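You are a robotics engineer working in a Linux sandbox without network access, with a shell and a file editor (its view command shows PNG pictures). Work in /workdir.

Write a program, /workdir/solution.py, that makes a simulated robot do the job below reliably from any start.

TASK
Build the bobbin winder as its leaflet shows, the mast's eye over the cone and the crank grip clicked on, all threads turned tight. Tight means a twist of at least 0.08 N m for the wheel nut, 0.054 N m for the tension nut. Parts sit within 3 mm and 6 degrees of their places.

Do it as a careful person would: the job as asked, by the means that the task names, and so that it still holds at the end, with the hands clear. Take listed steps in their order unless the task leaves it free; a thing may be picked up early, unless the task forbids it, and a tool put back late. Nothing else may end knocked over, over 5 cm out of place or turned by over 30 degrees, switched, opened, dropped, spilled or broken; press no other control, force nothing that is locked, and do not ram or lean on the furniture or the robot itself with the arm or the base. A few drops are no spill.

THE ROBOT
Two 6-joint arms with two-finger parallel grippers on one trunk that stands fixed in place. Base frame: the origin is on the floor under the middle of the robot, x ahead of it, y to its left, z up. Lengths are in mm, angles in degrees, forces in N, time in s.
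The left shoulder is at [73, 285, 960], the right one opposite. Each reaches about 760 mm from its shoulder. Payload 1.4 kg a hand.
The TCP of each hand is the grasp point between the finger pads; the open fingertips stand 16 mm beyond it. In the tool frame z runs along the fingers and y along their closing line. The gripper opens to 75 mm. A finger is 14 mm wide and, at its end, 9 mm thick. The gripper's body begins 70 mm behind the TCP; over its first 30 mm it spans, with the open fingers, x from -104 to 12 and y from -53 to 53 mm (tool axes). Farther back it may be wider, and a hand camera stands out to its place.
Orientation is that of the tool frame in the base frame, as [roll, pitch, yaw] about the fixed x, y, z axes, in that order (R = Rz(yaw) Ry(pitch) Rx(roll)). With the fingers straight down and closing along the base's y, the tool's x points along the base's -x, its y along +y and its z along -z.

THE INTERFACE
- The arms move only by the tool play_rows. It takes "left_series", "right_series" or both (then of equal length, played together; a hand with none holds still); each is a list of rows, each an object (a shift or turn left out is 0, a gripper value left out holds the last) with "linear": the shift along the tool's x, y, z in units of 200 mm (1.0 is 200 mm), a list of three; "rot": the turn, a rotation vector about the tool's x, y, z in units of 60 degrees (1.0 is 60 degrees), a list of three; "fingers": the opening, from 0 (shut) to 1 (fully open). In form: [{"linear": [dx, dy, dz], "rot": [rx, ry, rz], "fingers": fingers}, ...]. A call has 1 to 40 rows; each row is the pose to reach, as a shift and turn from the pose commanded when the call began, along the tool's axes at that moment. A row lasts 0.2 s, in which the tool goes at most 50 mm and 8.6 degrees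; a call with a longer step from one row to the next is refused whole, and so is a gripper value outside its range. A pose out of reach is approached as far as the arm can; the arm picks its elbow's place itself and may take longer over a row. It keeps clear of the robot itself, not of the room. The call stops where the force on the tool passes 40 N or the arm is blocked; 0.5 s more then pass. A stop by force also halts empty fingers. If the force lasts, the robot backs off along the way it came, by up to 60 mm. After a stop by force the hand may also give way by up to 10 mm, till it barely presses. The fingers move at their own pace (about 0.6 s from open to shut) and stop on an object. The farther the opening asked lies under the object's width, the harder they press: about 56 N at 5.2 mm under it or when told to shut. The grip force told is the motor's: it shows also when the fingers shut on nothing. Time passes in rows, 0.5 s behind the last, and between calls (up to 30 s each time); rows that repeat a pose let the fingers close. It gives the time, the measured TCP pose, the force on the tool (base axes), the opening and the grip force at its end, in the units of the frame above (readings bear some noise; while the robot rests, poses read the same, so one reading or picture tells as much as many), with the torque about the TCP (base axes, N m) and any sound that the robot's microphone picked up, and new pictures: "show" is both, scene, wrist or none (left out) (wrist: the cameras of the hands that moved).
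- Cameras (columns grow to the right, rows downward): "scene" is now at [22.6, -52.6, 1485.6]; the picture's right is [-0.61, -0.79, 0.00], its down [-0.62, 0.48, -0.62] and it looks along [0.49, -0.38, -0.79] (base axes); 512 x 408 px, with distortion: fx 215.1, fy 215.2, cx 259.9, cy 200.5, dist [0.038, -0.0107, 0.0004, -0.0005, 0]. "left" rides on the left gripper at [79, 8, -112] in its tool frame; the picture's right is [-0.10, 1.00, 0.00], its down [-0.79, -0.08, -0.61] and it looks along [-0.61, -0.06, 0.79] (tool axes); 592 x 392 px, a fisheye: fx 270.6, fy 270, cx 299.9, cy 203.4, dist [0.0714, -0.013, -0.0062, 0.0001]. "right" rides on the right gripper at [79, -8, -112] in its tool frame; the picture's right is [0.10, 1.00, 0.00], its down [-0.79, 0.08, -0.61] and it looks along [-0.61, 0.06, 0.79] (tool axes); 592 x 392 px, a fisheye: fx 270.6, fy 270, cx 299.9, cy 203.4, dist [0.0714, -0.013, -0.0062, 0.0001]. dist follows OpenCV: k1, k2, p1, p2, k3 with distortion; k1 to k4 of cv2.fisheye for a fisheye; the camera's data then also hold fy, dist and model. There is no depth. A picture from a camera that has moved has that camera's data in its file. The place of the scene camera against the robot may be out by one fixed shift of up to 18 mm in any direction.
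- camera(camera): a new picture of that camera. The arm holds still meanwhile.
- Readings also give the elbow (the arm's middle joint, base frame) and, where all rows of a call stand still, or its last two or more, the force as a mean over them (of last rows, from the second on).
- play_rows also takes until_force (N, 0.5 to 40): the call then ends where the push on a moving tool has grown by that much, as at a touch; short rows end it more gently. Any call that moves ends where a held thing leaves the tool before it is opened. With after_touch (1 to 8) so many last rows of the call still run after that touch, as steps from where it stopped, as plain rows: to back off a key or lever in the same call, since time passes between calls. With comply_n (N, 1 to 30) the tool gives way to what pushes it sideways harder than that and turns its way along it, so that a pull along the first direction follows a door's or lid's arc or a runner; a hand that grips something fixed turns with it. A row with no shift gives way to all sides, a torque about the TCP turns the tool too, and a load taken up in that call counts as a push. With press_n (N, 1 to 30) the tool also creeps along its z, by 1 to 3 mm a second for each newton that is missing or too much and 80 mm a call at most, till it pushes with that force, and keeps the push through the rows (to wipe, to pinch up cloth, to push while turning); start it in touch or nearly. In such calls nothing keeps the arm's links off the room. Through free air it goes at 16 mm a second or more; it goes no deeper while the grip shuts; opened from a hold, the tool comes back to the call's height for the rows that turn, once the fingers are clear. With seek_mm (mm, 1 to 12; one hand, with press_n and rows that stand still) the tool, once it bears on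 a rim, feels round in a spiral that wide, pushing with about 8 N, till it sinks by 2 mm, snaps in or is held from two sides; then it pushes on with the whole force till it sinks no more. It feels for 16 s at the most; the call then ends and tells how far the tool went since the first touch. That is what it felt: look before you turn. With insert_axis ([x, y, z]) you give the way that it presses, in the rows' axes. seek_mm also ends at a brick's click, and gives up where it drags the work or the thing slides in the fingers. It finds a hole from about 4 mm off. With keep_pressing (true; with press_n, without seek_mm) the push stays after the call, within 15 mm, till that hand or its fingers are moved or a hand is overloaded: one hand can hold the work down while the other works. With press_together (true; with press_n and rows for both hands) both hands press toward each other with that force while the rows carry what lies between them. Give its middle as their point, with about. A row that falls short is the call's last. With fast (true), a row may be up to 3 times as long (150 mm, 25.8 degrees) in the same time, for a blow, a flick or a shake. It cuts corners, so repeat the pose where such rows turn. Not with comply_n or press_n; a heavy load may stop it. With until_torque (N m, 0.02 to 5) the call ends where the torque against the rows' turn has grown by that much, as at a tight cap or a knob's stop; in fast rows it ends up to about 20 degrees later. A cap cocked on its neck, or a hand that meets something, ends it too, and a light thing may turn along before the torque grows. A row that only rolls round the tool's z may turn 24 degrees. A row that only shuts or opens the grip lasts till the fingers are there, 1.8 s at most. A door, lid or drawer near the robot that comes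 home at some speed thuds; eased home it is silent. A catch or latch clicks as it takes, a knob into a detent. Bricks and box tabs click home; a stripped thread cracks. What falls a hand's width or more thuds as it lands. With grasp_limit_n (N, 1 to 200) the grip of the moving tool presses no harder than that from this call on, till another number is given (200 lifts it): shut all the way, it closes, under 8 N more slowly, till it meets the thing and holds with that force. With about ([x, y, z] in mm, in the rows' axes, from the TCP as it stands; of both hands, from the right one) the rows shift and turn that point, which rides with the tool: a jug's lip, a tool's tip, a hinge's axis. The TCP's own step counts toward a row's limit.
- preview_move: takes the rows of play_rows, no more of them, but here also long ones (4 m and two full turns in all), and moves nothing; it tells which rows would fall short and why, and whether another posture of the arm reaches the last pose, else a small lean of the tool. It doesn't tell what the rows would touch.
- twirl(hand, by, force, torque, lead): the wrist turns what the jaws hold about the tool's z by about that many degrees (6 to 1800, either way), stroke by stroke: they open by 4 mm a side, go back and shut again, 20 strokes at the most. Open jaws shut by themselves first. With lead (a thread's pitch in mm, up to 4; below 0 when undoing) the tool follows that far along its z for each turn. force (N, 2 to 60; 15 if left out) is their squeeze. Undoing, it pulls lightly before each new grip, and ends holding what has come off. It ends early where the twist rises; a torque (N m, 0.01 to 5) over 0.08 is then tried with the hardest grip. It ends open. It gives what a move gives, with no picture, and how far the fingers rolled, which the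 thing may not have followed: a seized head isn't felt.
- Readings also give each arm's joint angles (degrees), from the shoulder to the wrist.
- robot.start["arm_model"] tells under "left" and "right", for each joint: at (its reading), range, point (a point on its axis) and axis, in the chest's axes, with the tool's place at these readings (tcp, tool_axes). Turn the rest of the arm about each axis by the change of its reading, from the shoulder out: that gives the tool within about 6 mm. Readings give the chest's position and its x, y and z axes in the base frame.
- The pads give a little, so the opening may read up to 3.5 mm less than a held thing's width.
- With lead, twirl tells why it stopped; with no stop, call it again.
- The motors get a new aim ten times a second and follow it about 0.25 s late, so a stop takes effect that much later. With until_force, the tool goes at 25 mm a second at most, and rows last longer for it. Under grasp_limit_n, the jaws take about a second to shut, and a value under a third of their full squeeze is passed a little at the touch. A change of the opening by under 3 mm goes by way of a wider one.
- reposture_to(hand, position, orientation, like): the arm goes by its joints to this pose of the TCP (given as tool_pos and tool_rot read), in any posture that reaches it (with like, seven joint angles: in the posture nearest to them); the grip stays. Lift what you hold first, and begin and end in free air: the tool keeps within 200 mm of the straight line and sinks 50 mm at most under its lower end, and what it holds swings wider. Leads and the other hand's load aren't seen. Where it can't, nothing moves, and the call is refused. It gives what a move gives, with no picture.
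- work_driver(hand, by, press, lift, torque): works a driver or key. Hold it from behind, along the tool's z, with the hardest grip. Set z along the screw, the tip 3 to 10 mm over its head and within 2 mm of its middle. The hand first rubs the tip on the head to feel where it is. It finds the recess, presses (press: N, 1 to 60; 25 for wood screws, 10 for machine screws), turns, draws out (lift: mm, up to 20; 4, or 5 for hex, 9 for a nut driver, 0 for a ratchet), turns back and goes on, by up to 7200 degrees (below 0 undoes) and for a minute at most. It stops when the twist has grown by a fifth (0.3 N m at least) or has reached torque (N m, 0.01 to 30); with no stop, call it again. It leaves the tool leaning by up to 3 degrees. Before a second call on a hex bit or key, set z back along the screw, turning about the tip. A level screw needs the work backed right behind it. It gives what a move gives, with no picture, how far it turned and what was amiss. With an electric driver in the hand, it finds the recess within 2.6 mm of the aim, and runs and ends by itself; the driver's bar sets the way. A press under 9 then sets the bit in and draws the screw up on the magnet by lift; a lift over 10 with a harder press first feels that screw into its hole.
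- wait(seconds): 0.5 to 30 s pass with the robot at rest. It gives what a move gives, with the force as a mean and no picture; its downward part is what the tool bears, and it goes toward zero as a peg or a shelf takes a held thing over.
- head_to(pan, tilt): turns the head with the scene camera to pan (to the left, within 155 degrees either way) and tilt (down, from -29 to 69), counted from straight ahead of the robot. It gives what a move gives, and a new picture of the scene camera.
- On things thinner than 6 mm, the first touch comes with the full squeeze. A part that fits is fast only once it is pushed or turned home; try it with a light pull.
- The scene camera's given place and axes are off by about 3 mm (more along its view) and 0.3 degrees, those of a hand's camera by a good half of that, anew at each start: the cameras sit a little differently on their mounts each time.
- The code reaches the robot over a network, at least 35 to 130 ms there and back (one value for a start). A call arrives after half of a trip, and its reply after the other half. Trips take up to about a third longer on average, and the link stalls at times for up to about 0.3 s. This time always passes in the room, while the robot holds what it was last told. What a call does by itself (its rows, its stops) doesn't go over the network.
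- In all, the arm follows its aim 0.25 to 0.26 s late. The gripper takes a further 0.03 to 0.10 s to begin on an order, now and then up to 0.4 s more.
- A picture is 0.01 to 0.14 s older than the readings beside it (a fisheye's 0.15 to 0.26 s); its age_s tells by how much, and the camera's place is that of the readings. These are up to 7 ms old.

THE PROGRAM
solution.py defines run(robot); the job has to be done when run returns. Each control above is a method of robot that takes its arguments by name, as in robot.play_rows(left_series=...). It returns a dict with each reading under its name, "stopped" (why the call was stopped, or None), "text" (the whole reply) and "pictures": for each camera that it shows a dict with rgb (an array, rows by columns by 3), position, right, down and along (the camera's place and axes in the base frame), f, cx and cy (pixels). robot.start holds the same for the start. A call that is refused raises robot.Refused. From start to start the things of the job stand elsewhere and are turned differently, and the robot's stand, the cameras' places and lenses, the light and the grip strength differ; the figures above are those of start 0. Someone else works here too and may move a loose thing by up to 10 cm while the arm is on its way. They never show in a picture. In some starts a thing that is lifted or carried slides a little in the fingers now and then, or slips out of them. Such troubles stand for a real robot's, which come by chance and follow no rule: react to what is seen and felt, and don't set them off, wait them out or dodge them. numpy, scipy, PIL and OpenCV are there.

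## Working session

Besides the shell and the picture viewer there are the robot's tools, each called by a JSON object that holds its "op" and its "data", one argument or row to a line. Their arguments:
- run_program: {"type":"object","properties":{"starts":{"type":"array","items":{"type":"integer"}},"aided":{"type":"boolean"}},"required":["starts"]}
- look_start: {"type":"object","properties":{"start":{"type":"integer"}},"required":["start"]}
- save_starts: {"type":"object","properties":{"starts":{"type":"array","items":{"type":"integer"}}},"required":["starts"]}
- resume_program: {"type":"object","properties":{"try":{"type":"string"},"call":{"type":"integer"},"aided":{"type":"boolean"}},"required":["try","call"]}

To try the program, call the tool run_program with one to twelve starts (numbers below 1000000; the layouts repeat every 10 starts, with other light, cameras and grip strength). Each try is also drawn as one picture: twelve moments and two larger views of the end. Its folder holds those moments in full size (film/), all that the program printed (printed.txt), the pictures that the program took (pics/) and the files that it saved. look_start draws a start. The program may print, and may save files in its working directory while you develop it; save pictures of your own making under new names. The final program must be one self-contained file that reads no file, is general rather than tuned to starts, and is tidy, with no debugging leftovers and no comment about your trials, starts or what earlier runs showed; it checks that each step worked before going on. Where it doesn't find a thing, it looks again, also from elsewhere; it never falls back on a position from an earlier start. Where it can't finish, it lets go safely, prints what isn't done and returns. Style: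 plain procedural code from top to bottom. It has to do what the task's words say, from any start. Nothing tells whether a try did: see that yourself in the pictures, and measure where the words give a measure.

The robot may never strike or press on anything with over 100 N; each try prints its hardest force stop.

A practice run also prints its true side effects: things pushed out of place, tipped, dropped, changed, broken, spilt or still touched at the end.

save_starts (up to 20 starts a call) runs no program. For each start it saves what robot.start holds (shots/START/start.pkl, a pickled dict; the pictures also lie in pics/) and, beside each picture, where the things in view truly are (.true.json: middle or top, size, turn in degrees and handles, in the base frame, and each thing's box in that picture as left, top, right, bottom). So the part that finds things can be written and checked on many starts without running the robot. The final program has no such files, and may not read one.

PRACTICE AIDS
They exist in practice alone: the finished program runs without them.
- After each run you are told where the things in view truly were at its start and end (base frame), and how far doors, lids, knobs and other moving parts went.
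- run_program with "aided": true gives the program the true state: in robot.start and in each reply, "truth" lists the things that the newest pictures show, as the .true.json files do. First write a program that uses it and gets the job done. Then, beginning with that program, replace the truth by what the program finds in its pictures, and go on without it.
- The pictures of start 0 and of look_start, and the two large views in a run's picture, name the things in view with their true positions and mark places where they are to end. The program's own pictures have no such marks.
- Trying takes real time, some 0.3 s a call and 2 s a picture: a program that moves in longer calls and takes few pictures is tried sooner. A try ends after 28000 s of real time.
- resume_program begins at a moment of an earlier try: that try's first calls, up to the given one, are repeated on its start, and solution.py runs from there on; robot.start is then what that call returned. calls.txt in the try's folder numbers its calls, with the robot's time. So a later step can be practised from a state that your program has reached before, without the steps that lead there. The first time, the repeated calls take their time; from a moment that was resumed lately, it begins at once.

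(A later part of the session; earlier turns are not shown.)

{"op": "run_program", "data": {
  "starts": [160,161,162,163,164,165,166,167,168,169],
  "aided": true
}}

```text
start 160: the program ran to its end; ended at 539 s after 273 calls; force stops 0; side effects: none; picture: runs/036_start160/film.png
truly, at the start (base frame, mm): winder base middle [572.0, -241.0, 772.0], turned -82.0 degrees; thrust washer middle [402.0, -104.0, 755.0], turned -80.0 degrees; drive wheel middle [468.0, -608.0, 753.0], turned 116.0 degrees; winder spindle middle [496.0, -476.0, 758.0], turned 66.0 degrees; rubber tyre middle [407.0, -299.0, 744.0], turned -126.0 degrees; plastic bobbin middle [342.0, -234.0, 746.0], turned -16.0 degrees; tension disc middle [412.0, -163.0, 755.0], turned -80.0 degrees; tension disc middle [422.0, -222.0, 755.0], turned -80.0 degrees; tension spring middle [383.0, -387.0, 748.0], turned 47.0 degrees; cone rod middle [589.0, -444.0, 788.0], turned -81.0 degrees; cone seat middle [356.0, -513.0, 754.0], turned 75.0 degrees; winding cone middle [280.0, -401.0, 788.0], turned 39.0 degrees; thread mast middle [524.0, -548.0, 748.0], turned 77.0 degrees; wheel nut middle [424.0, -436.0, 745.0], turned 25.0 degrees; crank grip middle [459.0, -349.0, 757.0], turned 119.0 degrees; tension nut middle [296.0, -256.0, 745.0], turned -93.0 degrees
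truly, at the end (base frame, mm): winder base middle [572.0, -241.0, 772.0], turned -82.0 degrees; thrust washer middle [579.0, -292.0, 763.0], turned -165.0 degrees; drive wheel middle [468.0, -608.0, 753.0], turned 116.0 degrees; winder spindle middle [587.0, -347.0, 779.0], turned 147.0 degrees; rubber tyre middle [587.0, -348.0, 769.0], turned -130.0 degrees; plastic bobbin middle [342.0, -234.0, 746.0], turned -16.0 degrees; tension disc middle [412.0, -163.0, 755.0], turned -80.0 degrees; tension disc middle [422.0, -222.0, 755.0], turned -80.0 degrees; cone rod middle [589.0, -444.0, 788.0], turned -81.0 degrees; cone seat middle [356.0, -513.0, 754.0], turned 75.0 degrees; winding cone middle [280.0, -401.0, 788.0], turned 39.0 degrees; thread mast middle [524.0, -548.0, 748.0], turned 77.0 degrees; wheel nut middle [424.0, -436.0, 745.0], turned 25.0 degrees; crank grip middle [459.0, -349.0, 757.0], turned 119.0 degrees; tension nut middle [296.0, -256.0, 745.0], turned -93.0 degrees; rod block middle [593.0, -468.0, 751.0], turned -81.0 degrees
Trying the washer again: dropped
Trying the spindle again: dropped
Trying the tyre again: dropped

start 161: the program ran to its end; ended at 1173 s after 567 calls; force stops 0; side effects: none; picture: runs/036_start161/film.png
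truly, at the start (base frame, mm): winder base middle [465.0, 166.0, 772.0], turned -33.0 degrees; thrust washer middle [266.0, 175.0, 755.0], turned -42.0 degrees; drive wheel middle [453.0, -85.0, 753.0], turned 125.0 degrees; winder spindle middle [250.0, 81.0, 758.0], turned 180.0 degrees; rubber tyre middle [396.0, 36.0, 744.0], turned -114.0 degrees; plastic bobbin middle [206.0, 208.0, 746.0], turned 58.0 degrees; tension disc middle [311.0, 135.0, 755.0], turned -42.0 degrees; tension disc middle [355.0, 94.0, 755.0], turned -42.0 degrees; tension spring middle [320.0, -62.0, 748.0], turned -120.0 degrees; cone rod middle [642.0, -20.0, 788.0], turned -44.0 degrees; cone seat middle [618.0, -129.0, 754.0], turned 120.0 degrees; winding cone middle [496.0, -254.0, 788.0], turned 149.0 degrees; thread mast middle [513.0, -150.0, 765.0], turned 40.0 degrees; wheel nut middle [368.0, -47.0, 745.0], turned 169.0 degrees; crank grip middle [211.0, 11.0, 757.0], turned -85.0 degrees; tension nut middle [292.0, -10.0, 745.0], turned 162.0 degrees
truly, at the end (base frame, mm): winder base middle [465.0, 166.0, 772.0], turned -33.0 degrees; thrust washer middle [266.0, 175.0, 755.0], turned -42.0 degrees; drive wheel middle [453.0, -85.0, 753.0], turned 125.0 degrees; winder spindle middle [250.0, 81.0, 758.0], turned 180.0 degrees; rubber tyre middle [440.0, 23.0, 744.0], turned -97.0 degrees; plastic bobbin middle [206.0, 208.0, 746.0], turned 58.0 degrees; tension disc middle [311.0, 135.0, 755.0], turned -42.0 degrees; tension disc middle [355.0, 94.0, 755.0], turned -42.0 degrees; tension spring middle [320.0, -62.0, 748.0], turned -120.0 degrees; cone rod middle [642.0, -20.0, 788.0], turned -44.0 degrees; cone seat middle [618.0, -129.0, 754.0], turned 120.0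 degrees; thread mast middle [513.0, -150.0, 765.0], turned 40.0 degrees; wheel nut middle [368.0, -47.0, 745.0], turned 169.0 degrees; crank grip middle [211.0, 11.0, 757.0], turned -85.0 degrees; tension nut middle [292.0, -10.0, 745.0], turned 162.0 degrees; disc board middle [311.0, 135.0, 746.0], turned -42.0 degrees
Trying the spindle again: the spindle was not found
Trying the spindle again: no hand can look at that place
Trying the spindle again: no hand can look at that place
Trying the spindle again: no hand can look at that place
Trying the spindle again: no hand can look at that place
Trying the spindle again: no hand can look at that place
Trying the spindle again: no hand can look at that place
Trying the spindle again: no hand can look at that place
Trying the spindle again: no hand can look at that place
Trying the spindle again: no hand can look at that place
Trying the spindle again: no hand can look at that place
Trying the spindle again: no hand can look at that place
Trying the spindle again: no hand can look at that place
Trying the spindle again: no hand can look at that place
Trying the tyre again: no hand can bring the tyre to its place
Trying the tyre again: no hand can bring the tyre to its place

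start 162: the program ran to its end; ended at 645 s after 306 calls; force stops 0; side effects: none; picture: runs/036_start162/film.png
truly, at the start (base frame, mm): winder base middle [544.0, 168.0, 772.0], turned 141.0 degrees; thrust washer middle [368.0, 122.0, 755.0], turned -43.0 degrees; drive wheel middle [632.0, -73.0, 753.0], turned -133.0 degrees; winder spindle middle [456.0, -102.0, 758.0], turned -34.0 degrees; rubber tyre middle [388.0, -8.0, 744.0], turned -118.0 degrees; plastic bobbin middle [293.0, 42.0, 746.0], turned 127.0 degrees; tension disc middle [411.0, 81.0, 755.0], turned -43.0 degrees; tension disc middle [455.0, 39.0, 755.0], turned -43.0 degrees; tension spring middle [475.0, 104.0, 748.0], turned 170.0 degrees; cone rod middle [690.0, 64.0, 788.0], turned -41.0 degrees; cone seat middle [540.0, -34.0, 754.0], turned 119.0 degrees; winding cone middle [526.0, -196.0, 788.0], turned 33.0 degrees; thread mast middle [692.0, -200.0, 748.0], turned 101.0 degrees; wheel nut middle [445.0, -36.0, 745.0], turned -64.0 degrees; crank grip middle [335.0, 221.0, 757.0], turned 14.0 degrees; tension nut middle [658.0, -183.0, 745.0], turned -73.0 degrees
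truly, at the end (base frame, mm): winder base middle [544.0, 168.0, 772.0], turned 141.0 degrees; thrust washer middle [368.0, 122.0, 755.0], turned -43.0 degrees; drive wheel middle [632.0, -73.0, 753.0], turned -133.0 degrees; winder spindle middle [456.0, -102.0, 758.0], turned -34.0 degrees; rubber tyre middle [388.0, -8.0, 744.0], turned -118.0 degrees; plastic bobbin middle [293.0, 42.0, 746.0], turned 127.0 degrees; tension disc middle [411.0, 81.0, 755.0], turned -43.0 degrees; tension disc middle [455.0, 39.0, 755.0], turned -43.0 degrees; tension spring middle [475.0, 104.0, 748.0], turned 170.0 degrees; cone rod middle [690.0, 64.0, 788.0], turned -41.0 degrees; cone seat middle [540.0, -34.0, 754.0], turned 119.0 degrees; winding cone middle [526.0, -196.0, 788.0], turned 33.0 degrees; thread mast middle [692.0, -200.0, 748.0], turned 101.0 degrees; wheel nut middle [445.0, -36.0, 745.0], turned -64.0 degrees; crank grip middle [335.0, 221.0, 757.0], turned 14.0 degrees; tension nut middle [658.0, -183.0, 745.0], turned -73.0 degrees
Looking round again: no hand can look at that place
Looking round again: no hand can look at that place
Looking round again: no hand can look at that place
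Looking round again: no hand can look at that place
call last):
  File "solution.py", line 2711, in run
    try: (globals().get('main') or _run)(p)
         ~~~~~~~~~~~~~~~~~~~~~~~~~~~~~~~^^^
  File "solution.py", line 2846, in main
    wake(robot); get_ready()
                 ~~~~~~~~~^^
  File "solution.py", line 2649, in get_ready
    raise Trouble("the work place could not be surveyed")
<run_path>.Trouble: the work place could not be surveyed

start 163: the program ran to its end; ended at 674 s after 344 calls; force stops 0; side effects: none; picture: runs/036_start163/film.png
truly, at the start (base frame, mm): winder base middle [487.0, -197.0, 772.0], turned -90.0 degrees; thrust washer middle [340.0, -14.0, 755.0], turned -81.0 degrees; drive wheel middle [343.0, -314.0, 753.0], turned -98.0 degrees; winder spindle middle [208.0, -16.0, 758.0], turned 98.0 degrees; rubber tyre middle [215.0, -149.0, 744.0], turned 131.0 degrees; plastic bobbin middle [262.0, -315.0, 746.0], turned 50.0 degrees; tension disc middle [349.0, -73.0, 755.0], turned -81.0 degrees; tension disc middle [358.0, -133.0, 755.0], turned -81.0 degrees; tension spring middle [247.0, -240.0, 748.0], turned 157.0 degrees; cone rod middle [490.0, -403.0, 788.0], turned -89.0 degrees; cone seat middle [313.0, -211.0, 754.0], turned 174.0 degrees; winding cone middle [288.0, -473.0, 788.0], turned 137.0 degrees; thread mast middle [428.0, -465.0, 748.0], turned -136.0 degrees; wheel nut middle [352.0, 73.0, 745.0], turned -74.0 degrees; crank grip middle [474.0, -4.0, 757.0], turned 34.0 degrees; tension nut middle [213.0, -345.0, 745.0], turned 145.0 degrees
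truly, at the end (base frame, mm): winder base middle [487.0, -197.0, 772.0], turned -90.0 degrees; thrust washer middle [340.0, -14.0, 755.0], turned -81.0 degrees; drive wheel middle [343.0, -314.0, 753.0], turned -98.0 degrees; winder spindle middle [208.0, -16.0, 758.0], turned 98.0 degrees; rubber tyre middle [215.0, -149.0, 744.0], turned 131.0 degrees; plastic bobbin middle [262.0, -315.0, 746.0], turned 50.0 degrees; tension disc middle [358.0, -133.0, 755.0], turned -81.0 degrees; tension spring middle [247.0, -240.0, 748.0], turned 157.0 degrees; cone seat middle [482.0, -102.0, 774.0], turned 96.0 degrees; winding cone middle [481.0, -102.0, 812.0], turned -141.0 degrees; thread mast middle [427.0, -465.0, 748.0], turned -134.0 degrees; wheel nut middle [352.0, 73.0, 745.0], turned -74.0 degrees; crank grip middle [474.0, -4.0, 757.0], turned 34.0 degrees; tension nut middle [213.0, -345.0, 745.0], turned 145.0 degrees; disc board middle [349.0, -73.0, 746.0], turned -81.0 degrees; leaflet middle [669.0, -237.0, 873.0], turned -88.0 degrees
Trying the rod again: dropped
Trying the rod again: the rod isn't where it was
Trying the seat again: dropped
Trying the cone again: dropped

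start 164: the program ran to its end; ended at 1058 s after 529 calls; force stops 0; side effects: none; picture: runs/036_start164/film.png
truly, at the start (base frame, mm): winder base middle [552.0, 203.0, 772.0], turned -48.0 degrees; thrust washer middle [338.0, 206.0, 755.0], turned -45.0 degrees; drive wheel middle [575.0, -41.0, 753.0], turned 77.0 degrees; winder spindle middle [356.0, 59.0, 758.0], turned -127.0 degrees; rubber tyre middle [393.0, 295.0, 744.0], turned -150.0 degrees; plastic bobbin middle [313.0, 82.0, 746.0], turned 162.0 degrees; tension disc middle [380.0, 164.0, 755.0], turned -45.0 degrees; tension disc middle [423.0, 121.0, 755.0], turned -45.0 degrees; tension spring middle [551.0, -161.0, 748.0], turned -141.0 degrees; cone rod middle [681.0, 81.0, 788.0], turned -39.0 degrees; cone seat middle [497.0, 51.0, 754.0], turned 132.0 degrees; winding cone middle [619.0, -138.0, 788.0], turned 131.0 degrees; thread mast middle [664.0, -70.0, 749.0], turned 81.0 degrees; wheel nut middle [258.0, 188.0, 745.0], turned 70.0 degrees; crank grip middle [430.0, 194.0, 757.0], turned -174.0 degrees; tension nut middle [663.0, 16.0, 745.0], turned -163.0 degrees
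truly, at the end (base frame, mm): winder base middle [552.0, 203.0, 772.0], turned -48.0 degrees; thrust washer middle [338.0, 206.0, 755.0], turned -45.0 degrees; drive wheel middle [575.0, -41.0, 753.0], turned 77.0 degrees; winder spindle middle [356.0, 59.0, 758.0], turned -127.0 degrees; rubber tyre middle [393.0, 295.0, 744.0], turned -150.0 degrees; plastic bobbin middle [313.0, 82.0, 746.0], turned 162.0 degrees; tension disc middle [380.0, 164.0, 755.0], turned -45.0 degrees; tension disc middle [423.0, 121.0, 755.0], turned -45.0 degrees; tension spring middle [551.0, -161.0, 748.0], turned -141.0 degrees; cone seat middle [485.0, 270.0, 774.0], turned -135.0 degrees; winding cone middle [485.0, 270.0, 812.0], turned 173.0 degrees; thread mast middle [664.0, -70.0, 749.0], turned 81.0 degrees; wheel nut middle [258.0, 188.0, 745.0], turned 70.0 degrees; crank grip middle [430.0, 194.0, 757.0], turned -174.0 degrees; tension nut middle [663.0, 16.0, 745.0], turned -163.0 degrees; disc board middle [380.0, 164.0, 746.0], turned -45.0 degrees
Trying the rod again: dropped
Trying the rod again: the rod isn't where it was
Trying the seat again: dropped
Trying the cone again: dropped
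Trying the cone again: the cone was not found
Trying the cone again: the cone was not found
Trying the cone again: the cone was not found
Trying the cone again: something holds the left arm back
Trying the cone again: something holds the left arm back

start 165: the program ran to its end; ended at 983 s after 480 calls; force stops 0; side effects: none; picture: runs/036_start165/film.png
truly, at the start (base frame, mm): winder base middle [486.0, 178.0, 772.0], turned -45.0 degrees; thrust washer middle [280.0, 213.0, 755.0], turned -74.0 degrees; drive wheel middle [529.0, -59.0, 753.0], turned -41.0 degrees; winder spindle middle [549.0, 242.0, 758.0], turned -138.0 degrees; rubber tyre middle [686.0, -59.0, 744.0], turned -55.0 degrees; plastic bobbin middle [629.0, -114.0, 746.0], turned 37.0 degrees; tension disc middle [297.0, 156.0, 755.0], turned -74.0 degrees; tension disc middle [314.0, 98.0, 755.0], turned -74.0 degrees; tension spring middle [470.0, 10.0, 748.0], turned -104.0 degrees; cone rod middle [652.0, 85.0, 788.0], turned -30.0 degrees; cone seat middle [257.0, 35.0, 754.0], turned 22.0 degrees; winding cone middle [518.0, -224.0, 788.0], turned -180.0 degrees; thread mast middle [716.0, 6.0, 759.0], turned -5.0 degrees; wheel nut middle [377.0, 33.0, 745.0], turned 78.0 degrees; crank grip middle [333.0, -16.0, 757.0], turned -59.0 degrees; tension nut middle [506.0, 44.0, 745.0], turned -64.0 degrees
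truly, at the end (base frame, mm): winder base middle [486.0, 178.0, 772.0], turned -45.0 degrees; drive wheel middle [523.0, 141.0, 778.0], turned -164.0 degrees; winder spindle middle [549.0, 242.0, 758.0], turned -138.0 degrees; rubber tyre middle [686.0, -59.0, 744.0], turned -55.0 degrees; plastic bobbin middle [629.0, -114.0, 746.0], turned 37.0 degrees; tension disc middle [297.0, 156.0, 755.0], turned -74.0 degrees; tension disc middle [314.0, 98.0, 755.0], turned -74.0 degrees; tension spring middle [470.0, 10.0, 748.0], turned -104.0 degrees; cone rod middle [652.0, 85.0, 788.0], turned -30.0 degrees; cone seat middle [257.0, 35.0, 754.0], turned 22.0 degrees; winding cone middle [518.0, -224.0, 788.0], turned -180.0 degrees; thread mast middle [716.0, 6.0, 759.0], turned -5.0 degrees; wheel nut middle [377.0, 33.0, 745.0], turned 78.0 degrees; crank grip middle [514.0, 172.0, 792.0], turned -95.0 degrees; tension nut middle [506.0, 44.0, 745.0], turned -64.0 degrees; leaflet middle [674.0, 292.0, 873.0], turned -45.0 degrees
Trying the washer again: dropped
Trying the wheel again: dropped
Trying the wheel again: the wheel was not found
Trying the wheel again: the wheel isn't where it was
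Trying the wheel again: the wheel isn't where it was
Trying the crank grip again: dropped

start 166: the program ran to its end; ended at 856 s after 427 calls; force stops 0; side effects: none; picture: runs/036_start166/film.png
truly, at the start (base frame, mm): winder base middle [432.0, 217.0, 772.0], turned -50.0 degrees; thrust washer middle [252.0, 123.0, 755.0], turned -81.0 degrees; drive wheel middle [531.0, -44.0, 753.0], turned 117.0 degrees; winder spindle middle [371.0, -124.0, 758.0], turned -7.0 degrees; rubber tyre middle [249.0, 266.0, 744.0], turned -25.0 degrees; plastic bobbin middle [344.0, -71.0, 746.0], turned 146.0 degrees; tension disc middle [262.0, 64.0, 755.0], turned -81.0 degrees; tension disc middle [271.0, 5.0, 755.0], turned -81.0 degrees; tension spring middle [433.0, -165.0, 748.0], turned 29.0 degrees; cone rod middle [584.0, 90.0, 788.0], turned -46.0 degrees; cone seat middle [701.0, -28.0, 754.0], turned -160.0 degrees; winding cone middle [534.0, -212.0, 788.0], turned 8.0 degrees; thread mast middle [680.0, -105.0, 750.0], turned -49.0 degrees; wheel nut middle [438.0, 75.0, 745.0], turned -21.0 degrees; crank grip middle [366.0, 145.0, 757.0], turned 0.0 degrees; tension nut middle [411.0, -38.0, 745.0], turned -139.0 degrees
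truly, at the end (base frame, mm): winder base middle [432.0, 217.0, 772.0], turned -50.0 degrees; drive wheel middle [465.0, 177.0, 778.0], turned -151.0 degrees; winder spindle middle [371.0, -124.0, 758.0], turned -7.0 degrees; rubber tyre middle [249.0, 266.0, 744.0], turned -25.0 degrees; plastic bobbin middle [344.0, -71.0, 746.0], turned 146.0 degrees; tension disc middle [262.0, 64.0, 755.0], turned -81.0 degrees; tension disc middle [271.0, 5.0, 755.0], turned -81.0 degrees; tension spring middle [433.0, -165.0, 748.0], turned 29.0 degrees; cone rod middle [584.0, 90.0, 788.0], turned -46.0 degrees; cone seat middle [701.0, -28.0, 754.0], turned -160.0 degrees; winding cone middle [534.0, -212.0, 788.0], turned 8.0 degrees; thread mast middle [680.0, -105.0, 750.0], turned -49.0 degrees; wheel nut middle [465.0, 177.0, 797.0], turned -180.0 degrees; crank grip middle [450.0, 205.0, 792.0], turned -23.0 degrees; tension nut middle [411.0, -38.0, 745.0], turned -139.0 degrees; leaflet middle [639.0, 257.0, 873.0], turned -45.0 degrees
Trying the crank grip again: dropped
Trying the wheel nut again: dropped
Trying the wheel nut again: the fingers missed the wheel nut

start 167: the program ran to its end; ended at 1249 s after 563 calls; force stops 0; side effects: none; picture: runs/036_start167/film.png
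truly, at the start (base frame, mm): winder base middle [522.0, -210.0, 772.0], turned 72.0 degrees; thrust washer middle [390.0, -170.0, 755.0], turned -90.0 degrees; drive wheel middle [421.0, -620.0, 753.0], turned -175.0 degrees; winder spindle middle [270.0, -196.0, 758.0], turned 98.0 degrees; rubber tyre middle [356.0, -527.0, 744.0], turned -84.0 degrees; plastic bobbin middle [364.0, -92.0, 746.0], turned 90.0 degrees; tension disc middle [390.0, -230.0, 755.0], turned -90.0 degrees; tension disc middle [390.0, -290.0, 755.0], turned -90.0 degrees; tension spring middle [507.0, -611.0, 748.0], turned 75.0 degrees; cone rod middle [577.0, -500.0, 788.0], turned -94.0 degrees; cone seat middle [365.0, -367.0, 754.0], turned -65.0 degrees; winding cone middle [504.0, -404.0, 788.0], turned -48.0 degrees; thread mast middle [366.0, -508.0, 748.0], turned -156.0 degrees; wheel nut middle [318.0, -102.0, 745.0], turned -124.0 degrees; crank grip middle [329.0, -197.0, 757.0], turned 177.0 degrees; tension nut middle [440.0, -412.0, 745.0], turned 163.0 degrees
truly, at the end (base frame, mm): winder base middle [522.0, -210.0, 772.0], turned 72.0 degrees; thrust washer middle [390.0, -170.0, 755.0], turned -90.0 degrees; drive wheel middle [421.0, -620.0, 753.0], turned -175.0 degrees; winder spindle middle [538.0, -241.0, 806.0], turned 34.0 degrees; rubber tyre middle [356.0, -527.0, 744.0], turned -84.0 degrees; plastic bobbin middle [364.0, -92.0, 746.0], turned 90.0 degrees; tension disc middle [390.0, -230.0, 755.0], turned -90.0 degrees; tension disc middle [538.0, -241.0, 775.0], turned -77.0 degrees; tension spring middle [457.0, -500.0, 746.0], turned -93.0 degrees; cone rod middle [577.0, -500.0, 788.0], turned -94.0 degrees; cone seat middle [365.0, -367.0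, 754.0], turned -65.0 degrees; winding cone middle [504.0, -404.0, 788.0], turned -48.0 degrees; thread mast middle [366.0, -508.0, 748.0], turned -156.0 degrees; wheel nut middle [318.0, -102.0, 745.0], turned -124.0 degrees; crank grip middle [329.0, -197.0, 757.0], turned 177.0 degrees; tension nut middle [440.0, -412.0, 745.0], turned 163.0 degrees
Trying the spring again: dropped
Trying the spring again: the spring didn't go on
Trying the spring again: the spring didn't go on
Trying the spring again: the spring didn't go on
Trying the spring again: the spring was not found

start 168: the program ran to its end; ended at 758 s after 364 calls; force stops 0; side effects: none; picture: runs/036_start168/film.png
truly, at the start (base frame, mm): winder base middle [523.0, 52.0, 772.0], turned -35.0 degrees; thrust washer middle [325.0, 85.0, 755.0], turned -45.0 degrees; drive wheel middle [540.0, -182.0, 753.0], turned -48.0 degrees; winder spindle middle [264.0, 121.0, 758.0], turned 173.0 degrees; rubber tyre middle [302.0, -31.0, 744.0], turned 124.0 degrees; plastic bobbin middle [523.0, -289.0, 746.0], turned -155.0 degrees; tension disc middle [368.0, 42.0, 755.0], turned -45.0 degrees; tension disc middle [410.0, 0.0, 755.0], turned -45.0 degrees; tension spring middle [347.0, -106.0, 748.0], turned -52.0 degrees; cone rod middle [696.0, -54.0, 788.0], turned -59.0 degrees; cone seat middle [426.0, 216.0, 754.0], turned 157.0 degrees; winding cone middle [583.0, -265.0, 788.0], turned -67.0 degrees; thread mast middle [655.0, -100.0, 764.0], turned 22.0 degrees; wheel nut middle [393.0, -123.0, 745.0], turned -121.0 degrees; crank grip middle [472.0, -73.0, 757.0], turned 88.0 degrees; tension nut middle [291.0, 176.0, 745.0], turned 112.0 degrees
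truly, at the end (base frame, mm): winder base middle [523.0, 52.0, 772.0], turned -35.0 degrees; thrust washer middle [325.0, 85.0, 755.0], turned -45.0 degrees; drive wheel middle [540.0, -182.0, 753.0], turned -48.0 degrees; winder spindle middle [611.0, -11.0, 779.0], turned 146.0 degrees; rubber tyre middle [302.0, -31.0, 744.0], turned 124.0 degrees; plastic bobbin middle [611.0, -11.0, 788.0], turned -151.0 degrees; tension disc middle [368.0, 42.0, 755.0], turned -45.0 degrees; tension disc middle [410.0, 0.0, 755.0], turned -45.0 degrees; tension spring middle [347.0, -106.0, 748.0], turned -52.0 degrees; cone rod middle [442.0, 102.0, 788.0], turned 30.0 degrees; cone seat middle [426.0, 216.0, 754.0], turned 157.0 degrees; winding cone middle [583.0, -265.0, 788.0], turned -67.0 degrees; thread mast middle [583.0, -142.0, 748.0], turned 74.0 degrees; wheel nut middle [393.0, -123.0, 745.0], turned -121.0 degrees; crank grip middle [472.0, -73.0, 757.0], turned 88.0 degrees; tension nut middle [291.0, 176.0, 745.0], turned 112.0 degrees
Trying the rod again: the fingers missed the mast
Trying the rod again: dropped
Trying the spindle again: dropped
Trying the bobbin again: dropped

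start 169: the program ran to its end; ended at 1319 s after 561 calls; force stops 0; side effects: none; picture: runs/036_start169/film.png
truly, at the start (base frame, mm): winder base middle [563.0, 168.0, 772.0], turned 135.0 degrees; thrust washer middle [337.0, 119.0, 755.0], turned -36.0 degrees; drive wheel middle [642.0, -180.0, 753.0], turned -144.0 degrees; winder spindle middle [519.0, 50.0, 758.0], turned -122.0 degrees; rubber tyre middle [389.0, 216.0, 744.0], turned -160.0 degrees; plastic bobbin middle [544.0, -93.0, 746.0], turned -173.0 degrees; tension disc middle [385.0, 83.0, 755.0], turned -36.0 degrees; tension disc middle [434.0, 48.0, 755.0], turned -36.0 degrees; tension spring middle [612.0, -29.0, 748.0], turned -113.0 degrees; cone rod middle [663.0, 25.0, 789.0], turned -50.0 degrees; cone seat middle [487.0, -10.0, 754.0], turned 117.0 degrees; winding cone middle [489.0, -120.0, 788.0], turned 81.0 degrees; thread mast middle [734.0, -23.0, 765.0], turned 39.0 degrees; wheel nut middle [424.0, 150.0, 745.0], turned -14.0 degrees; crank grip middle [274.0, 219.0, 757.0], turned -55.0 degrees; tension nut middle [325.0, 12.0, 745.0], turned -144.0 degrees
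truly, at the end (base frame, mm): winder base middle [563.0, 168.0, 772.0], turned 135.0 degrees; thrust washer middle [337.0, 119.0, 755.0], turned -36.0 degrees; drive wheel middle [642.0, -180.0, 753.0], turned -144.0 degrees; winder spindle middle [519.0, 50.0, 758.0], turned -122.0 degrees; rubber tyre middle [389.0, 216.0, 744.0], turned -160.0 degrees; plastic bobbin middle [544.0, -93.0, 746.0], turned -173.0 degrees; tension disc middle [385.0, 83.0, 755.0], turned -36.0 degrees; tension disc middle [434.0, 48.0, 755.0], turned -36.0 degrees; tension spring middle [612.0, -29.0, 748.0], turned -113.0 degrees; cone rod middle [667.0, 16.0, 788.0], turned -62.0 degrees; cone seat middle [487.0, -10.0, 754.0], turned 117.0 degrees; winding cone middle [482.0, 318.0, 756.0], turned 71.0 degrees; thread mast middle [741.0, -26.0, 764.0], turned 40.0 degrees; wheel nut middle [424.0, 150.0, 745.0], turned -14.0 degrees; crank grip middle [274.0, 219.0, 757.0], turned -55.0 degrees; tension nut middle [325.0, 12.0, 745.0], turned -144.0 degrees
Looking round again: no hand can look at that place
Trying the rod again: the fingers missed the mast
Trying the rod again: the base was not found
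Trying the rod again: the base was not found
Trying the rod again: the base was not found
Trying the rod again: the base was not found
Trying the rod again: the base was not found
Trying the rod again: the base was not found
Trying the rod again: the base was not found
Trying the rod again: the base was not found
Trying the rod again: the base was not found
Trying the rod again: the base was not found
Trying the rod again: the base was not found
Trying the rod again: the base was not found
Trying the rod again: the base was not found
Trying the cone again: dropped
Trying the cone again: the base was not found
Trying the cone again: the base was not found
Trying the cone again: the base was not found
Trying the cone again: the base was not found
Trying the cone again: the base was not found
Trying the cone again: the base was not found
```

```bash
cd /workdir; cut -c1-220 runs/036_start162/log.txt | head -60; echo ------; cut -c1-220 runs/036_start161/log.txt | head -60
```

```text
[55 85]   takeover moved [ 0.1 -0.3  0.4 -0.3 -0.  -0.1] 1.0
[58 88]   takeover moved [-0.  -0.1  0.4 -0.3 -0.1  0. ] 0.9
[65 101] left [-0.6 -1.8  1.3 -0.5  1.4  2.4 -0.2  0.1  0.3  0.5  0.1  1.8 -0.1  0. ] 10
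[65 101] right [-0.3 -2.1  2.1  0.3 -0.  -4.3 -0.1  0.2 -0.  -0.1 -0.2  2.  -0.3 -0.3] 8
[65 101] base off [ 0.    0.   -0.35 -0.02  1.83  0.  ] wall 586.0
[65 101]  find wheel True 8 [0.5 0.3 0.  0. ]
[65 101]  find cone True 8 [ 4.1 -1.6  0.5  0. ]
[65 101]  find board True 8 [-396.5   40.1  -71.    92. ]
[65 101]  find block True 8 [-143.   202.1  -71.    92. ]
[65 101]  find rod True 8 [-0.2 -1.3 -0.5  0. ]
[65 101]  find washer True 8 [-1.6 -1.6 -0.5  0. ]
[65 101]  find disc True 8 [-0.2 -0.3 -0.6  0. ]
[68 130] PRINT Looking round again: no hand can look at that place
[84 160]   takeover moved [ 0.1  0.2 -0.4  0.2 -0.1 -0. ] 1.7
[127 227]   takeover moved [-0.  -0.1  0.5 -0.3 -0.1 -0.1] 0.9
[132 238]   takeover moved [-0.  -0.2  0.4 -0.3  0.   0.1] 0.9
[134 240] left [-0.7 -1.4  1.2 -0.5  1.2  2.5 -0.1 -0.   0.3  0.7  0.1  2.1  0.  -0.3] 9
[134 240] right [-0.4 -2.   1.9  0.5 -0.2 -4.3 -0.   0.3 -0.1 -0.5 -0.2  2.3 -0.1 -0.3] 8
[134 240] base off [ 0.    0.   -0.41 -1.12  1.59  0.  ] wall 586.0
[134 240]    guesses 8 0 [(np.float64(1.09), [-221, 132, 0], 0)]
[134 240]    guesses 8 0 [(np.float64(1.09), [-221, 132, 0], 0)]
[134 240]  find wheel True 8 [0.7 0.  0.1 0. ]
[134 240]   FOUND True wheel (array([-221.,  132.,   13.]), 0) true [([-220.0, 132.0, 13.0], 0)]
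[134 240]    guesses 8 0 [(np.float64(1.06), [-217, 296, 0], 0), (np.float64(1.01), [-220, 298, 0], 0)]
[134 240]    guesses 8 0 [(np.float64(1.06), [-217, 296, 0], 0), (np.float64(1.01), [-220, 298, 0], 0)]
[134 240]  find cone True 8 [ 1.6 -2.2  0.5  0. ]
[134 240]   FOUND True cone (array([-217.,  296.,   47.]), 0) true [([-215.0, 294.0, 48.0], 0)]
[134 240]    guesses 8 0 [(np.float64(0.87), [54, 153, 0], 0), (np.float64(0.69), [48, 152, 0], 0), (np.float64(0.68), [48, 152, 0], 0)]
[134 240]  find board True 8 [-400.6   39.9  -71.    92. ]
[134 240]   FOUND True board (array([ 54., 153.,   3.]), 0) true []
[134 240]    guesses 8 0 [(np.float64(1.02), [-203, -8, 0], 0), (np.float64(0.89), [-203, -8, 0], 0), (np.float64(0.63), [-200, -1, 0], 0)]
[134 240]  find block True 8 [-143.2  201.1  -71.    92. ]
[134 240]   FOUND True block (array([-203.,   -8.,   11.]), 0) true []
[134 240]    guesses 8 0 [(np.float64(0.9), [-178, -9, 6], 0), (np.float64(0.51), [-228, -7, 6], 9)]
[134 240]    guesses 8 10 [(np.float64(0.99), [-289, 206, 5], 91), (np.float64(0.96), [-336, 279, 5], 91), (np.float64(0.96), [-263, 224, 5], 91)]
[135 271]   takeover moved [ 0.1  0.1 -0.4  0.3  0.  -0.1] 31.0
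[137 274]    guesses 9 10 [(np.float64(1.16), [-263, 223, 5], 91), (np.float64(0.94), [-337, 279, 5], 91), (np.float64(0.92), [-179, -10, 22], 0)]
[137 274]  find rod True 9 [  84.1 -233.8    0.8    0. ]
[137 274]   FOUND True rod (array([-297.,  249.,    4.]), 91) true [([-179.0, -11.0, 48.0], 0)]
[137 274]    guesses 9 0 [(np.float64(1.03), [110, 150, 13], 0), (np.float64(0.75), [-311, 200, 0], 0), (np.float64(0.62), [-6, 157, 13], 0)]
[137 274]    guesses 9 0 [(np.float64(1.03), [110, 150, 13], 0), (np.float64(0.75), [-311, 200, 0], 0), (np.float64(0.62), [-6, 157, 13], 0)]
[137 274]  find washer True 9 [-2.5 -3.  -0.4  0. ]
[137 274]   FOUND True washer (array([110., 150.,  15.]), 0) true [([108.0, 147.0, 15.0], 0)]
[137 274]    guesses 9 0 [(np.float64(1.28), [-11, 157, 13], 0), (np.float64(0.61), [-122, 278, 0], 0), (np.float64(0.57), [-140, 161, 0], 0)]
[137 274]    guesses 9 0 [(np.float64(1.28), [-11, 157, 13], 0), (np.float64(0.61), [-122, 278, 0], 0), (np.float64(0.57), [-140, 161, 0], 0)]
[137 274]  find disc True 9 [-0.8 -0.7 -0.6  0. ]
[137 274]   FOUND True disc (array([-11., 157.,  16.]), 0) true [([49.0, 151.0, 15.0], 0), ([-12.0, 156.0, 15.0], 0)]
[137 274]    guesses 9 0 [(np.float64(0.61), [-122, 278, 0], 0), (np.float64(0.57), [-140, 161, 0], 0), (np.float64(0.57), [-314, -69, 0], 0)]
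[137 274]    guesses 9 10 [(np.float64(0.61), [-122, 278, 0], 0), (np.float64(0.57), [-140, 161, 0], 0), (np.float64(0.57), [-314, -69, 0], 0)]
[140 289]    guesses 10 10 [(np.float64(0.65), [-101, 266, 0], 0), (np.float64(0.57), [-314, -69, 0], 0), (np.float64(0.55), [-121, 171, 0], 0)]
[140 289] PRINT Looking round again: no hand can look at that place
[173 349]   takeover moved [-0.   0.2 -0.4  0.5  0.1 -0. ] 2.4
[199 383]   takeover moved [-0.  -0.3  0.5 -0.3 -0.1 -0.1] 0.9
[206 396] left [-0.7 -1.6  0.9 -0.4  1.4  2.4 -0.1  0.   0.3  0.6  0.1  1.9 -0.   0. ] 10
[206 396] right [-0.4 -1.9  1.9  0.4 -0.  -4.2 -0.1  0.1 -0.1 -0.1 -0.2  2.1 -0.2 -0.3] 8
[206 396] base off [ 0.    0.   -0.5  -1.34  1.43  0.  ] wall 586.0
[206 396]    guesses 8 0 [(np.float64(1.1), [-221, 131, 0], 0)]
[206 396]    guesses 8 0 [(np.float64(1.1), [-221, 131, 0], 0)]
[206 396]  find wheel True 8 [0.5 0.8 0.1 0. ]
[206 396]   FOUND True wheel (array([-221.,  131.,   13.]), 0) true [([-220.0, 132.0, 13.0], 0)]
------
[29 50]   takeover moved [-0.  -0.4  0.7 -0.5  0.   0. ] 2.3
[69 116] left [-0.1 -1.   0.8 -4.4 -2.9 -1.3 -0.  -0.1  0.2  0.5  0.7 -3.   0.6 -0.9] 8
[69 116] right [-1.  -1.8  1.1 -1.9 -0.9 -3.8 -0.2  0.1 -0.1  0.6  0.7 -4.2 -0.3 -0.3] 8
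[69 116] base off [ 0.    0.   -1.2  17.67  1.91  0.  ] wall 590.0
[69 116]  find wheel True 8 [-1.2  0.6  0.   0. ]
[69 116]  find cone True 8 [-4.  -0.1  0.5  0. ]
[70 131]   takeover moved [ 0.   0.2 -0.4  0.1 -0.   0. ] 14.6
[72 134]  find board True 9 [ 327.6 -128.5  -53.9   87. ]
[72 134]  find block True 9 [ -60.5 -176.4  -54.    87. ]
[80 165]  find rod True 11 [ 1.7 -1.7 -0.5  0. ]
[80 165]  find washer True 11 [ 0.7  1.1 -0.5  0. ]
[80 165]  find disc True 11 [-0.7 -0.6 -0.4  0. ]
[81 170]   takeover moved [-0.  -0.1  0.4  0.   0.2 -0. ] 4.2
[103 220]  find disc True 16 [20.3 79.1 12.5  0. ]
[103 220]  find seat True 16 [-3.8 -1.3  0.   0. ]
[103 220]  find crank grip True 16 [-1.4  1.  -0.   0. ]
[103 220]  find bobbin True 16 [1.1 1.8 0.  0. ]
[103 220]  find tension nut True 16 [-1.8  0.3  0.   0. ]
[103 220]  find tyre True 16 [-1.2  0.6 -0.4  0. ]
[103 220]  find wheel nut True 16 [-2.1  0.8 -0.5  0. ]
[106 235]  find mast True 17 [-8.3 -1.   2.3 87. ]
[107 242]   takeover moved [-0.1  0.7 -0.6  0.5 -0.  -0. ] 6.9
[126 285]  find spindle False 23 
[131 297]  find spring True 24 [-0.7  1.1 -0.   0. ]
[131 297] CHECKPOINT survey
[131 297] STEP spindle 0
[131 297]  FIND AGAIN spindle
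[166 360]   takeover moved [-0.   0.2 -0.4  0.4 -0.   0. ] 2.9
[171 368]  find spindle False 12 
[171 368] PRINT Trying the spindle again: the spindle was not found
[177 375] STEP spindle 1
[177 375]  FIND AGAIN spindle
[197 405]    guesses 6 0 [(np.float64(0.49), [140, 65, 0], 0), (np.float64(0.43), [111, 72, 0], 0), (np.float64(0.4), [362, 221, 0], 0)]
[197 405]    guesses 6 10 [(np.float64(0.49), [140, 65, 0], 0), (np.float64(0.43), [111, 72, 0], 0), (np.float64(0.4), [362, 221, 0], 0)]
[198 414]   takeover moved [-0.  -0.1  0.4 -0.4 -0.1  0. ] 8.9
[202 422]    guesses 7 10 [(np.float64(0.46), [115, 71, 0], 0), (np.float64(0.43), [178, 61, 0], 0), (np.float64(0.4), [362, 221, 0], 0)]
[205 429]    guesses 8 10 [(np.float64(0.45), [-18, 58, 0], 0), (np.float64(0.39), [-135, -3, 0], 0), (np.float64(0.37), [6, 55, 0], 0)]
[208 436]    guesses 9 10 [(np.float64(0.42), [-93, -56, 0], 0), (np.float64(0.39), [362, 221, 0], 0), (np.float64(0.39), [-135, -3, 0], 0)]
[211 442]    guesses 10 10 [(np.float64(0.39), [362, 221, 0], 0), (np.float64(0.35), [-93, -56, 0], 0), (np.float64(0.34), [-135, -125, 6], 0)]
[211 442] PRINT Trying the spindle again: no hand can look at that place
[217 453] STEP spindle 2
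[217 453] PRINT Trying the spindle again: no hand can look at that place
[223 461] STEP spindle 3
[223 461] PRINT Trying the spindle again: no hand can look at that place
[229 468] STEP spindle 4
[229 468] PRINT Trying the spindle again: no hand can look at that place
[235 476] STEP spindle 5
[235 476] PRINT Trying the spindle again: no hand can look at that place
[241 484] STEP spindle 6
[241 484] PRINT Trying the spindle again: no hand can look at that place
[247 492] STEP spindle 7
[247 492] PRINT Trying the spindle again: no hand can look at that place
[253 500] STEP spindle 8
[253 500] PRINT Trying the spindle again: no hand can look at that place
[259 507] STEP spindle 9
[259 507] PRINT Trying the spindle again: no hand can look at that place
[265 515] STEP spindle 10
[265 515] PRINT Trying the spindle again: no hand can look at that place
[271 525] STEP spindle 11
[271 525] PRINT Trying the spindle again: no hand can look at that place
```

```bash
cd /workdir && cut -c1-200 runs/036_start169/log.txt | head -75
```

```text
[15 24]   takeover moved [ 0.  -0.2  0.4 -0.2 -0.1 -0. ] 1.5
[65 99] left [ 1.1 -1.5  1.8 -1.9 -1.9 -1.7  0.2  0.2  0.3  0.9  0.1 -0.   0.1 -0.6] 9
[65 99] right [ 0.1 -1.6  1.3 -2.4  1.5  0.4 -0.   0.1 -0.   2.5 -0.  -0.3 -0.5 -0.6] 7
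[65 99] base off [ 0.    0.    0.48 -1.22 -6.25  0.  ] wall 592.0
[65 99]  find wheel True 8 [-0.4 -0.1 -0.1  0. ]
[65 99]  find cone True 8 [ 0.1 -0.   0.5  0. ]
[65 99]  find board True 8 [-327.4 -172.7  -53.9   90. ]
[65 99]  find block True 8 [-56.1 -15.  -54.   90. ]
[65 99]  find rod True 8 [3.6 1.9 0.5 8. ]
[65 99]  find washer True 8 [-3.5 -1.9 -0.5  0. ]
[65 99]  find disc True 8 [-1.  -0.  -0.4  0. ]
[79 147] PRINT Looking round again: no hand can look at that place
[111 204]   takeover moved [-0.   0.1 -0.5  0.4  0.1 -0. ] 2.1
[144 250] left [ 0.  -1.7  1.5 -1.4  0.   0.   0.1  0.3  0.4  1.  -0.1  0.3  0.  -0.5] 0
[144 250] right [ 0.  -1.7  1.5 -1.4  0.   0.   0.   0.1 -0.1  2.3  0.  -0.   0.  -0.5] 0
[144 250] base off [  -0.     -0.    -99.   -134.89 -116.88    0.  ] wall 602.0
[144 250]    guesses 8 0 [(np.float64(1.08), [-271, -219, 0], 1)]
[144 250]    guesses 8 0 [(np.float64(1.08), [-271, -219, 0], 1)]
[144 250]  find wheel True 8 [-31.2 409.6   0.1   0. ]
[144 250]   FOUND True wheel (array([-271., -219.,   13.]), 1) true [([-302.0, 190.0, 13.0], 0)]
[144 250]    guesses 8 0 [(np.float64(0.92), [-355, -74, 0], 0), (np.float64(0.84), [-348, -57, 0], 0), (np.float64(0.76), [-365, -97, 0], 0)]
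[144 250]    guesses 8 0 [(np.float64(0.92), [-355, -74, 0], 0), (np.float64(0.84), [-348, -57, 0], 0), (np.float64(0.76), [-365, -97, 0], 0)]
[147 259]    guesses 9 0 [(np.float64(0.79), [-365, -79, 0], 0)]
[147 259]  find cone True 9 [213.8 335.4   0.4   0. ]
[147 259]   FOUND True cone (array([-365.,  -79.,   48.]), 0) true [([-151.0, 256.0, 48.0], 0)]
[147 259]    guesses 9 0 [(np.float64(0.64), [-325, 152, 0], 0), (np.float64(0.63), [-325, 152, 0], 0), (np.float64(0.61), [-120, -107, 0], 0)]
[150 270]    guesses 10 0 [(np.float64(0.75), [-327, 148, 0], 0), (np.float64(0.61), [-331, 147, 0], 0), (np.float64(0.6), [-123, -91, 0], 0)]
[150 270]  find board True 10 [  70.9 -133.4  -53.9   90. ]
[150 270]   FOUND True board (array([-327.,  148.,    3.]), 0) true []
[150 270]    guesses 10 0 [(np.float64(0.95), [-126, -95, 0], 0), (np.float64(0.88), [-127, -94, 0], 0), (np.float64(0.7), [-113, -92, 0], 0)]
[150 270]  find block True 10 [-129.6  109.3  -53.9   90. ]
[150 270]   FOUND True block (array([-126.,  -95.,   11.]), 0) true []
[150 270]    guesses 10 0 [(np.float64(0.81), [-130, -70, 6], 8), (np.float64(0.5), [-122, -120, 6], 6)]
[150 270]    guesses 10 10 [(np.float64(1.1), [-88, 296, 5], 91), (np.float64(0.92), [-72, 211, 5], 91), (np.float64(0.81), [-130, -70, 6], 8)]
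[155 309]    guesses 11 10 [(np.float64(1.1), [-88, 296, 5], 91), (np.float64(0.84), [-72, 211, 5], 91), (np.float64(0.81), [-130, -70, 6], 8)]
[155 309]  find rod True 11 [ -84.2 -265.5    1.9    8. ]
[155 309]   FOUND True rod (array([-80., 254.,   4.]), 91) true [([-172.0, 30.0, 49.0], 8)]
[155 309]    guesses 11 0 [(np.float64(0.9), [-348, 200, 13], 0), (np.float64(0.63), [-416, 122, 0], 0), (np.float64(0.6), [-308, 91, 13], 0)]
[155 309]    guesses 11 0 [(np.float64(0.9), [-348, 200, 13], 0), (np.float64(0.63), [-416, 122, 0], 0), (np.float64(0.6), [-308, 91, 13], 0)]
[155 309]  find washer True 11 [473.6  -6.   -0.4   0. ]
[155 309]   FOUND True washer (array([-348.,  200.,   15.]), 0) true [([125.0, 194.0, 15.0], 0)]
[155 309]    guesses 11 0 [(np.float64(1.24), [-307, 89, 13], 0), (np.float64(0.6), [-78, 279, 0], 0), (np.float64(0.59), [-22, 48, 0], 0)]
[155 309]    guesses 11 0 [(np.float64(1.24), [-307, 89, 13], 0), (np.float64(0.6), [-78, 279, 0], 0), (np.float64(0.59), [-22, 48, 0], 0)]
[155 309]  find disc True 11 [313.6  87.5  -0.4   0. ]
[155 309]   FOUND True disc (array([-307.,   89.,   15.]), 0) true [([66.0, 186.0, 15.0], 0), ([6.0, 176.0, 15.0], 0)]
[155 309]    guesses 11 0 [(np.float64(0.6), [-78, 279, 0], 0), (np.float64(0.59), [-22, 48, 0], 0), (np.float64(0.57), [-92, 74, 0], 0)]
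[155 309]    guesses 11 10 [(np.float64(0.6), [-78, 279, 0], 0), (np.float64(0.59), [-22, 48, 0], 0), (np.float64(0.57), [-92, 74, 0], 0)]
[158 328]    guesses 12 10 [(np.float64(0.57), [-311, 11, 0], 0), (np.float64(0.57), [-89, 69, 0], 0), (np.float64(0.57), [-75, 279, 0], 0)]
[161 336]    guesses 13 10 [(np.float64(0.57), [-306, 20, 0], 0), (np.float64(0.57), [-54, 143, 0], 0), (np.float64(0.57), [-75, 279, 0], 0)]
[164 342]    guesses 14 10 [(np.float64(0.58), [-18, 50, 0], 0), (np.float64(0.57), [-306, 20, 0], 0), (np.float64(0.57), [-75, 279, 0], 0)]
[167 348]    guesses 15 10 [(np.float64(0.58), [-285, 18, 0], 0), (np.float64(0.58), [-310, 17, 0], 0), (np.float64(0.57), [-4, -16, 20], 0)]
[168 351]   takeover moved [ 0.1 -0.2  0.6 -0.3 -0.1 -0.1] 3.1
[170 354]    guesses 16 10 [(np.float64(0.57), [-299, 22, 0], 0), (np.float64(0.57), [-4, -16, 20], 0), (np.float64(0.57), [-75, 279, 0], 0)]
[173 360]  find disc False 17 
[173 360]   FOUND False disc False true [([66.0, 186.0, 15.0], 0), ([6.0, 176.0, 15.0], 0)]
[173 360]    guesses 17 0 [(np.float64(1.08), [-302, 9, 0], 0), (np.float64(0.61), [-51, 197, 0], 0), (np.float64(0.56), [-33, 71, 0], 0)]
[173 360]    guesses 17 0 [(np.float64(1.08), [-302, 9, 0], 0), (np.float64(0.61), [-51, 197, 0], 0), (np.float64(0.56), [-33, 71, 0], 0)]
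[173 360]  find seat True 17 [230.4 170.6   0.    0. ]
[173 360]   FOUND True seat (array([-302.,    9.,   14.]), 0) true [([-72.0, 180.0, 14.0], 0)]
[173 360]    guesses 17 0 [(np.float64(1.12), [-335, 328, 0], 0), (np.float64(0.52), [-339, 237, 0], 0), (np.float64(0.57), [-201, 403, 0], 0)]
[173 360]    guesses 17 0 [(np.float64(1.12), [-335, 328, 0], 0), (np.float64(0.52), [-339, 237, 0], 0), (np.float64(0.57), [-201, 403, 0], 0)]
[173 360]  find crank grip True 17 [ 575.9 -159.7   -0.     0. ]
[173 360]   FOUND True crank grip (array([-335.,  328.,   17.]), 0) true [([240.0, 168.0, 17.0], 0)]
[173 360]    guesses 17 0 [(np.float64(0.75), [-305, -91, 0], 0)]
[173 360]    guesses 17 10 [(np.float64(0.75), [-305, -91, 0], 0), (np.float64(0.58), [249, -111, 10], 90), (np.float64(0.54), [-302, -90, 10], 90)]
[174 374]   takeover moved [-0.1 -0.3  0.5 -0.3  0.1  0.1] 13.6
[176 378]    guesses 18 10 [(np.float64(0.76), [-301, -89, 0], 0), (np.float64(0.58), [249, -111, 10], 90), (np.float64(0.53), [-302, -90, 10], 90)]
[176 378]  find bobbin True 18 [130.3 287.1   0.    0. ]
[176 378]   FOUND True bobbin (array([-301.,  -89.,    6.]), 0) true [([-171.0, 198.0, 6.0], 0)]
[176 378]    guesses 18 0 [(np.float64(1.09), [-418, 123, 0], 0), (np.float64(0.59), [-392, 366, 0], 0)]
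[176 378]    guesses 18 0 [(np.float64(1.09), [-418, 123, 0], 0), (np.float64(0.59), [-392, 366, 0], 0)]
[176 378]  find tension nut True 18 [476.2 155.9   0.    0. ]
[176 378]   FOUND True tension nut (array([-418.,  123.,    5.]), 0) true [([58.0, 279.0, 5.0], 0)]
[176 378]    guesses 18 0 [(np.float64(1.09), [-245, 257, 0], 0), (np.float64(0.68), [-253, 183, 0], 0), (np.float64(0.5), [-189, 226, 0], 0)]
[176 378]    guesses 18 0 [(np.float64(1.09), [-245, 257, 0], 0), (np.float64(0.68), [-253, 183, 0], 0), (np.float64(0.5), [-189, 226, 0], 0)]
```

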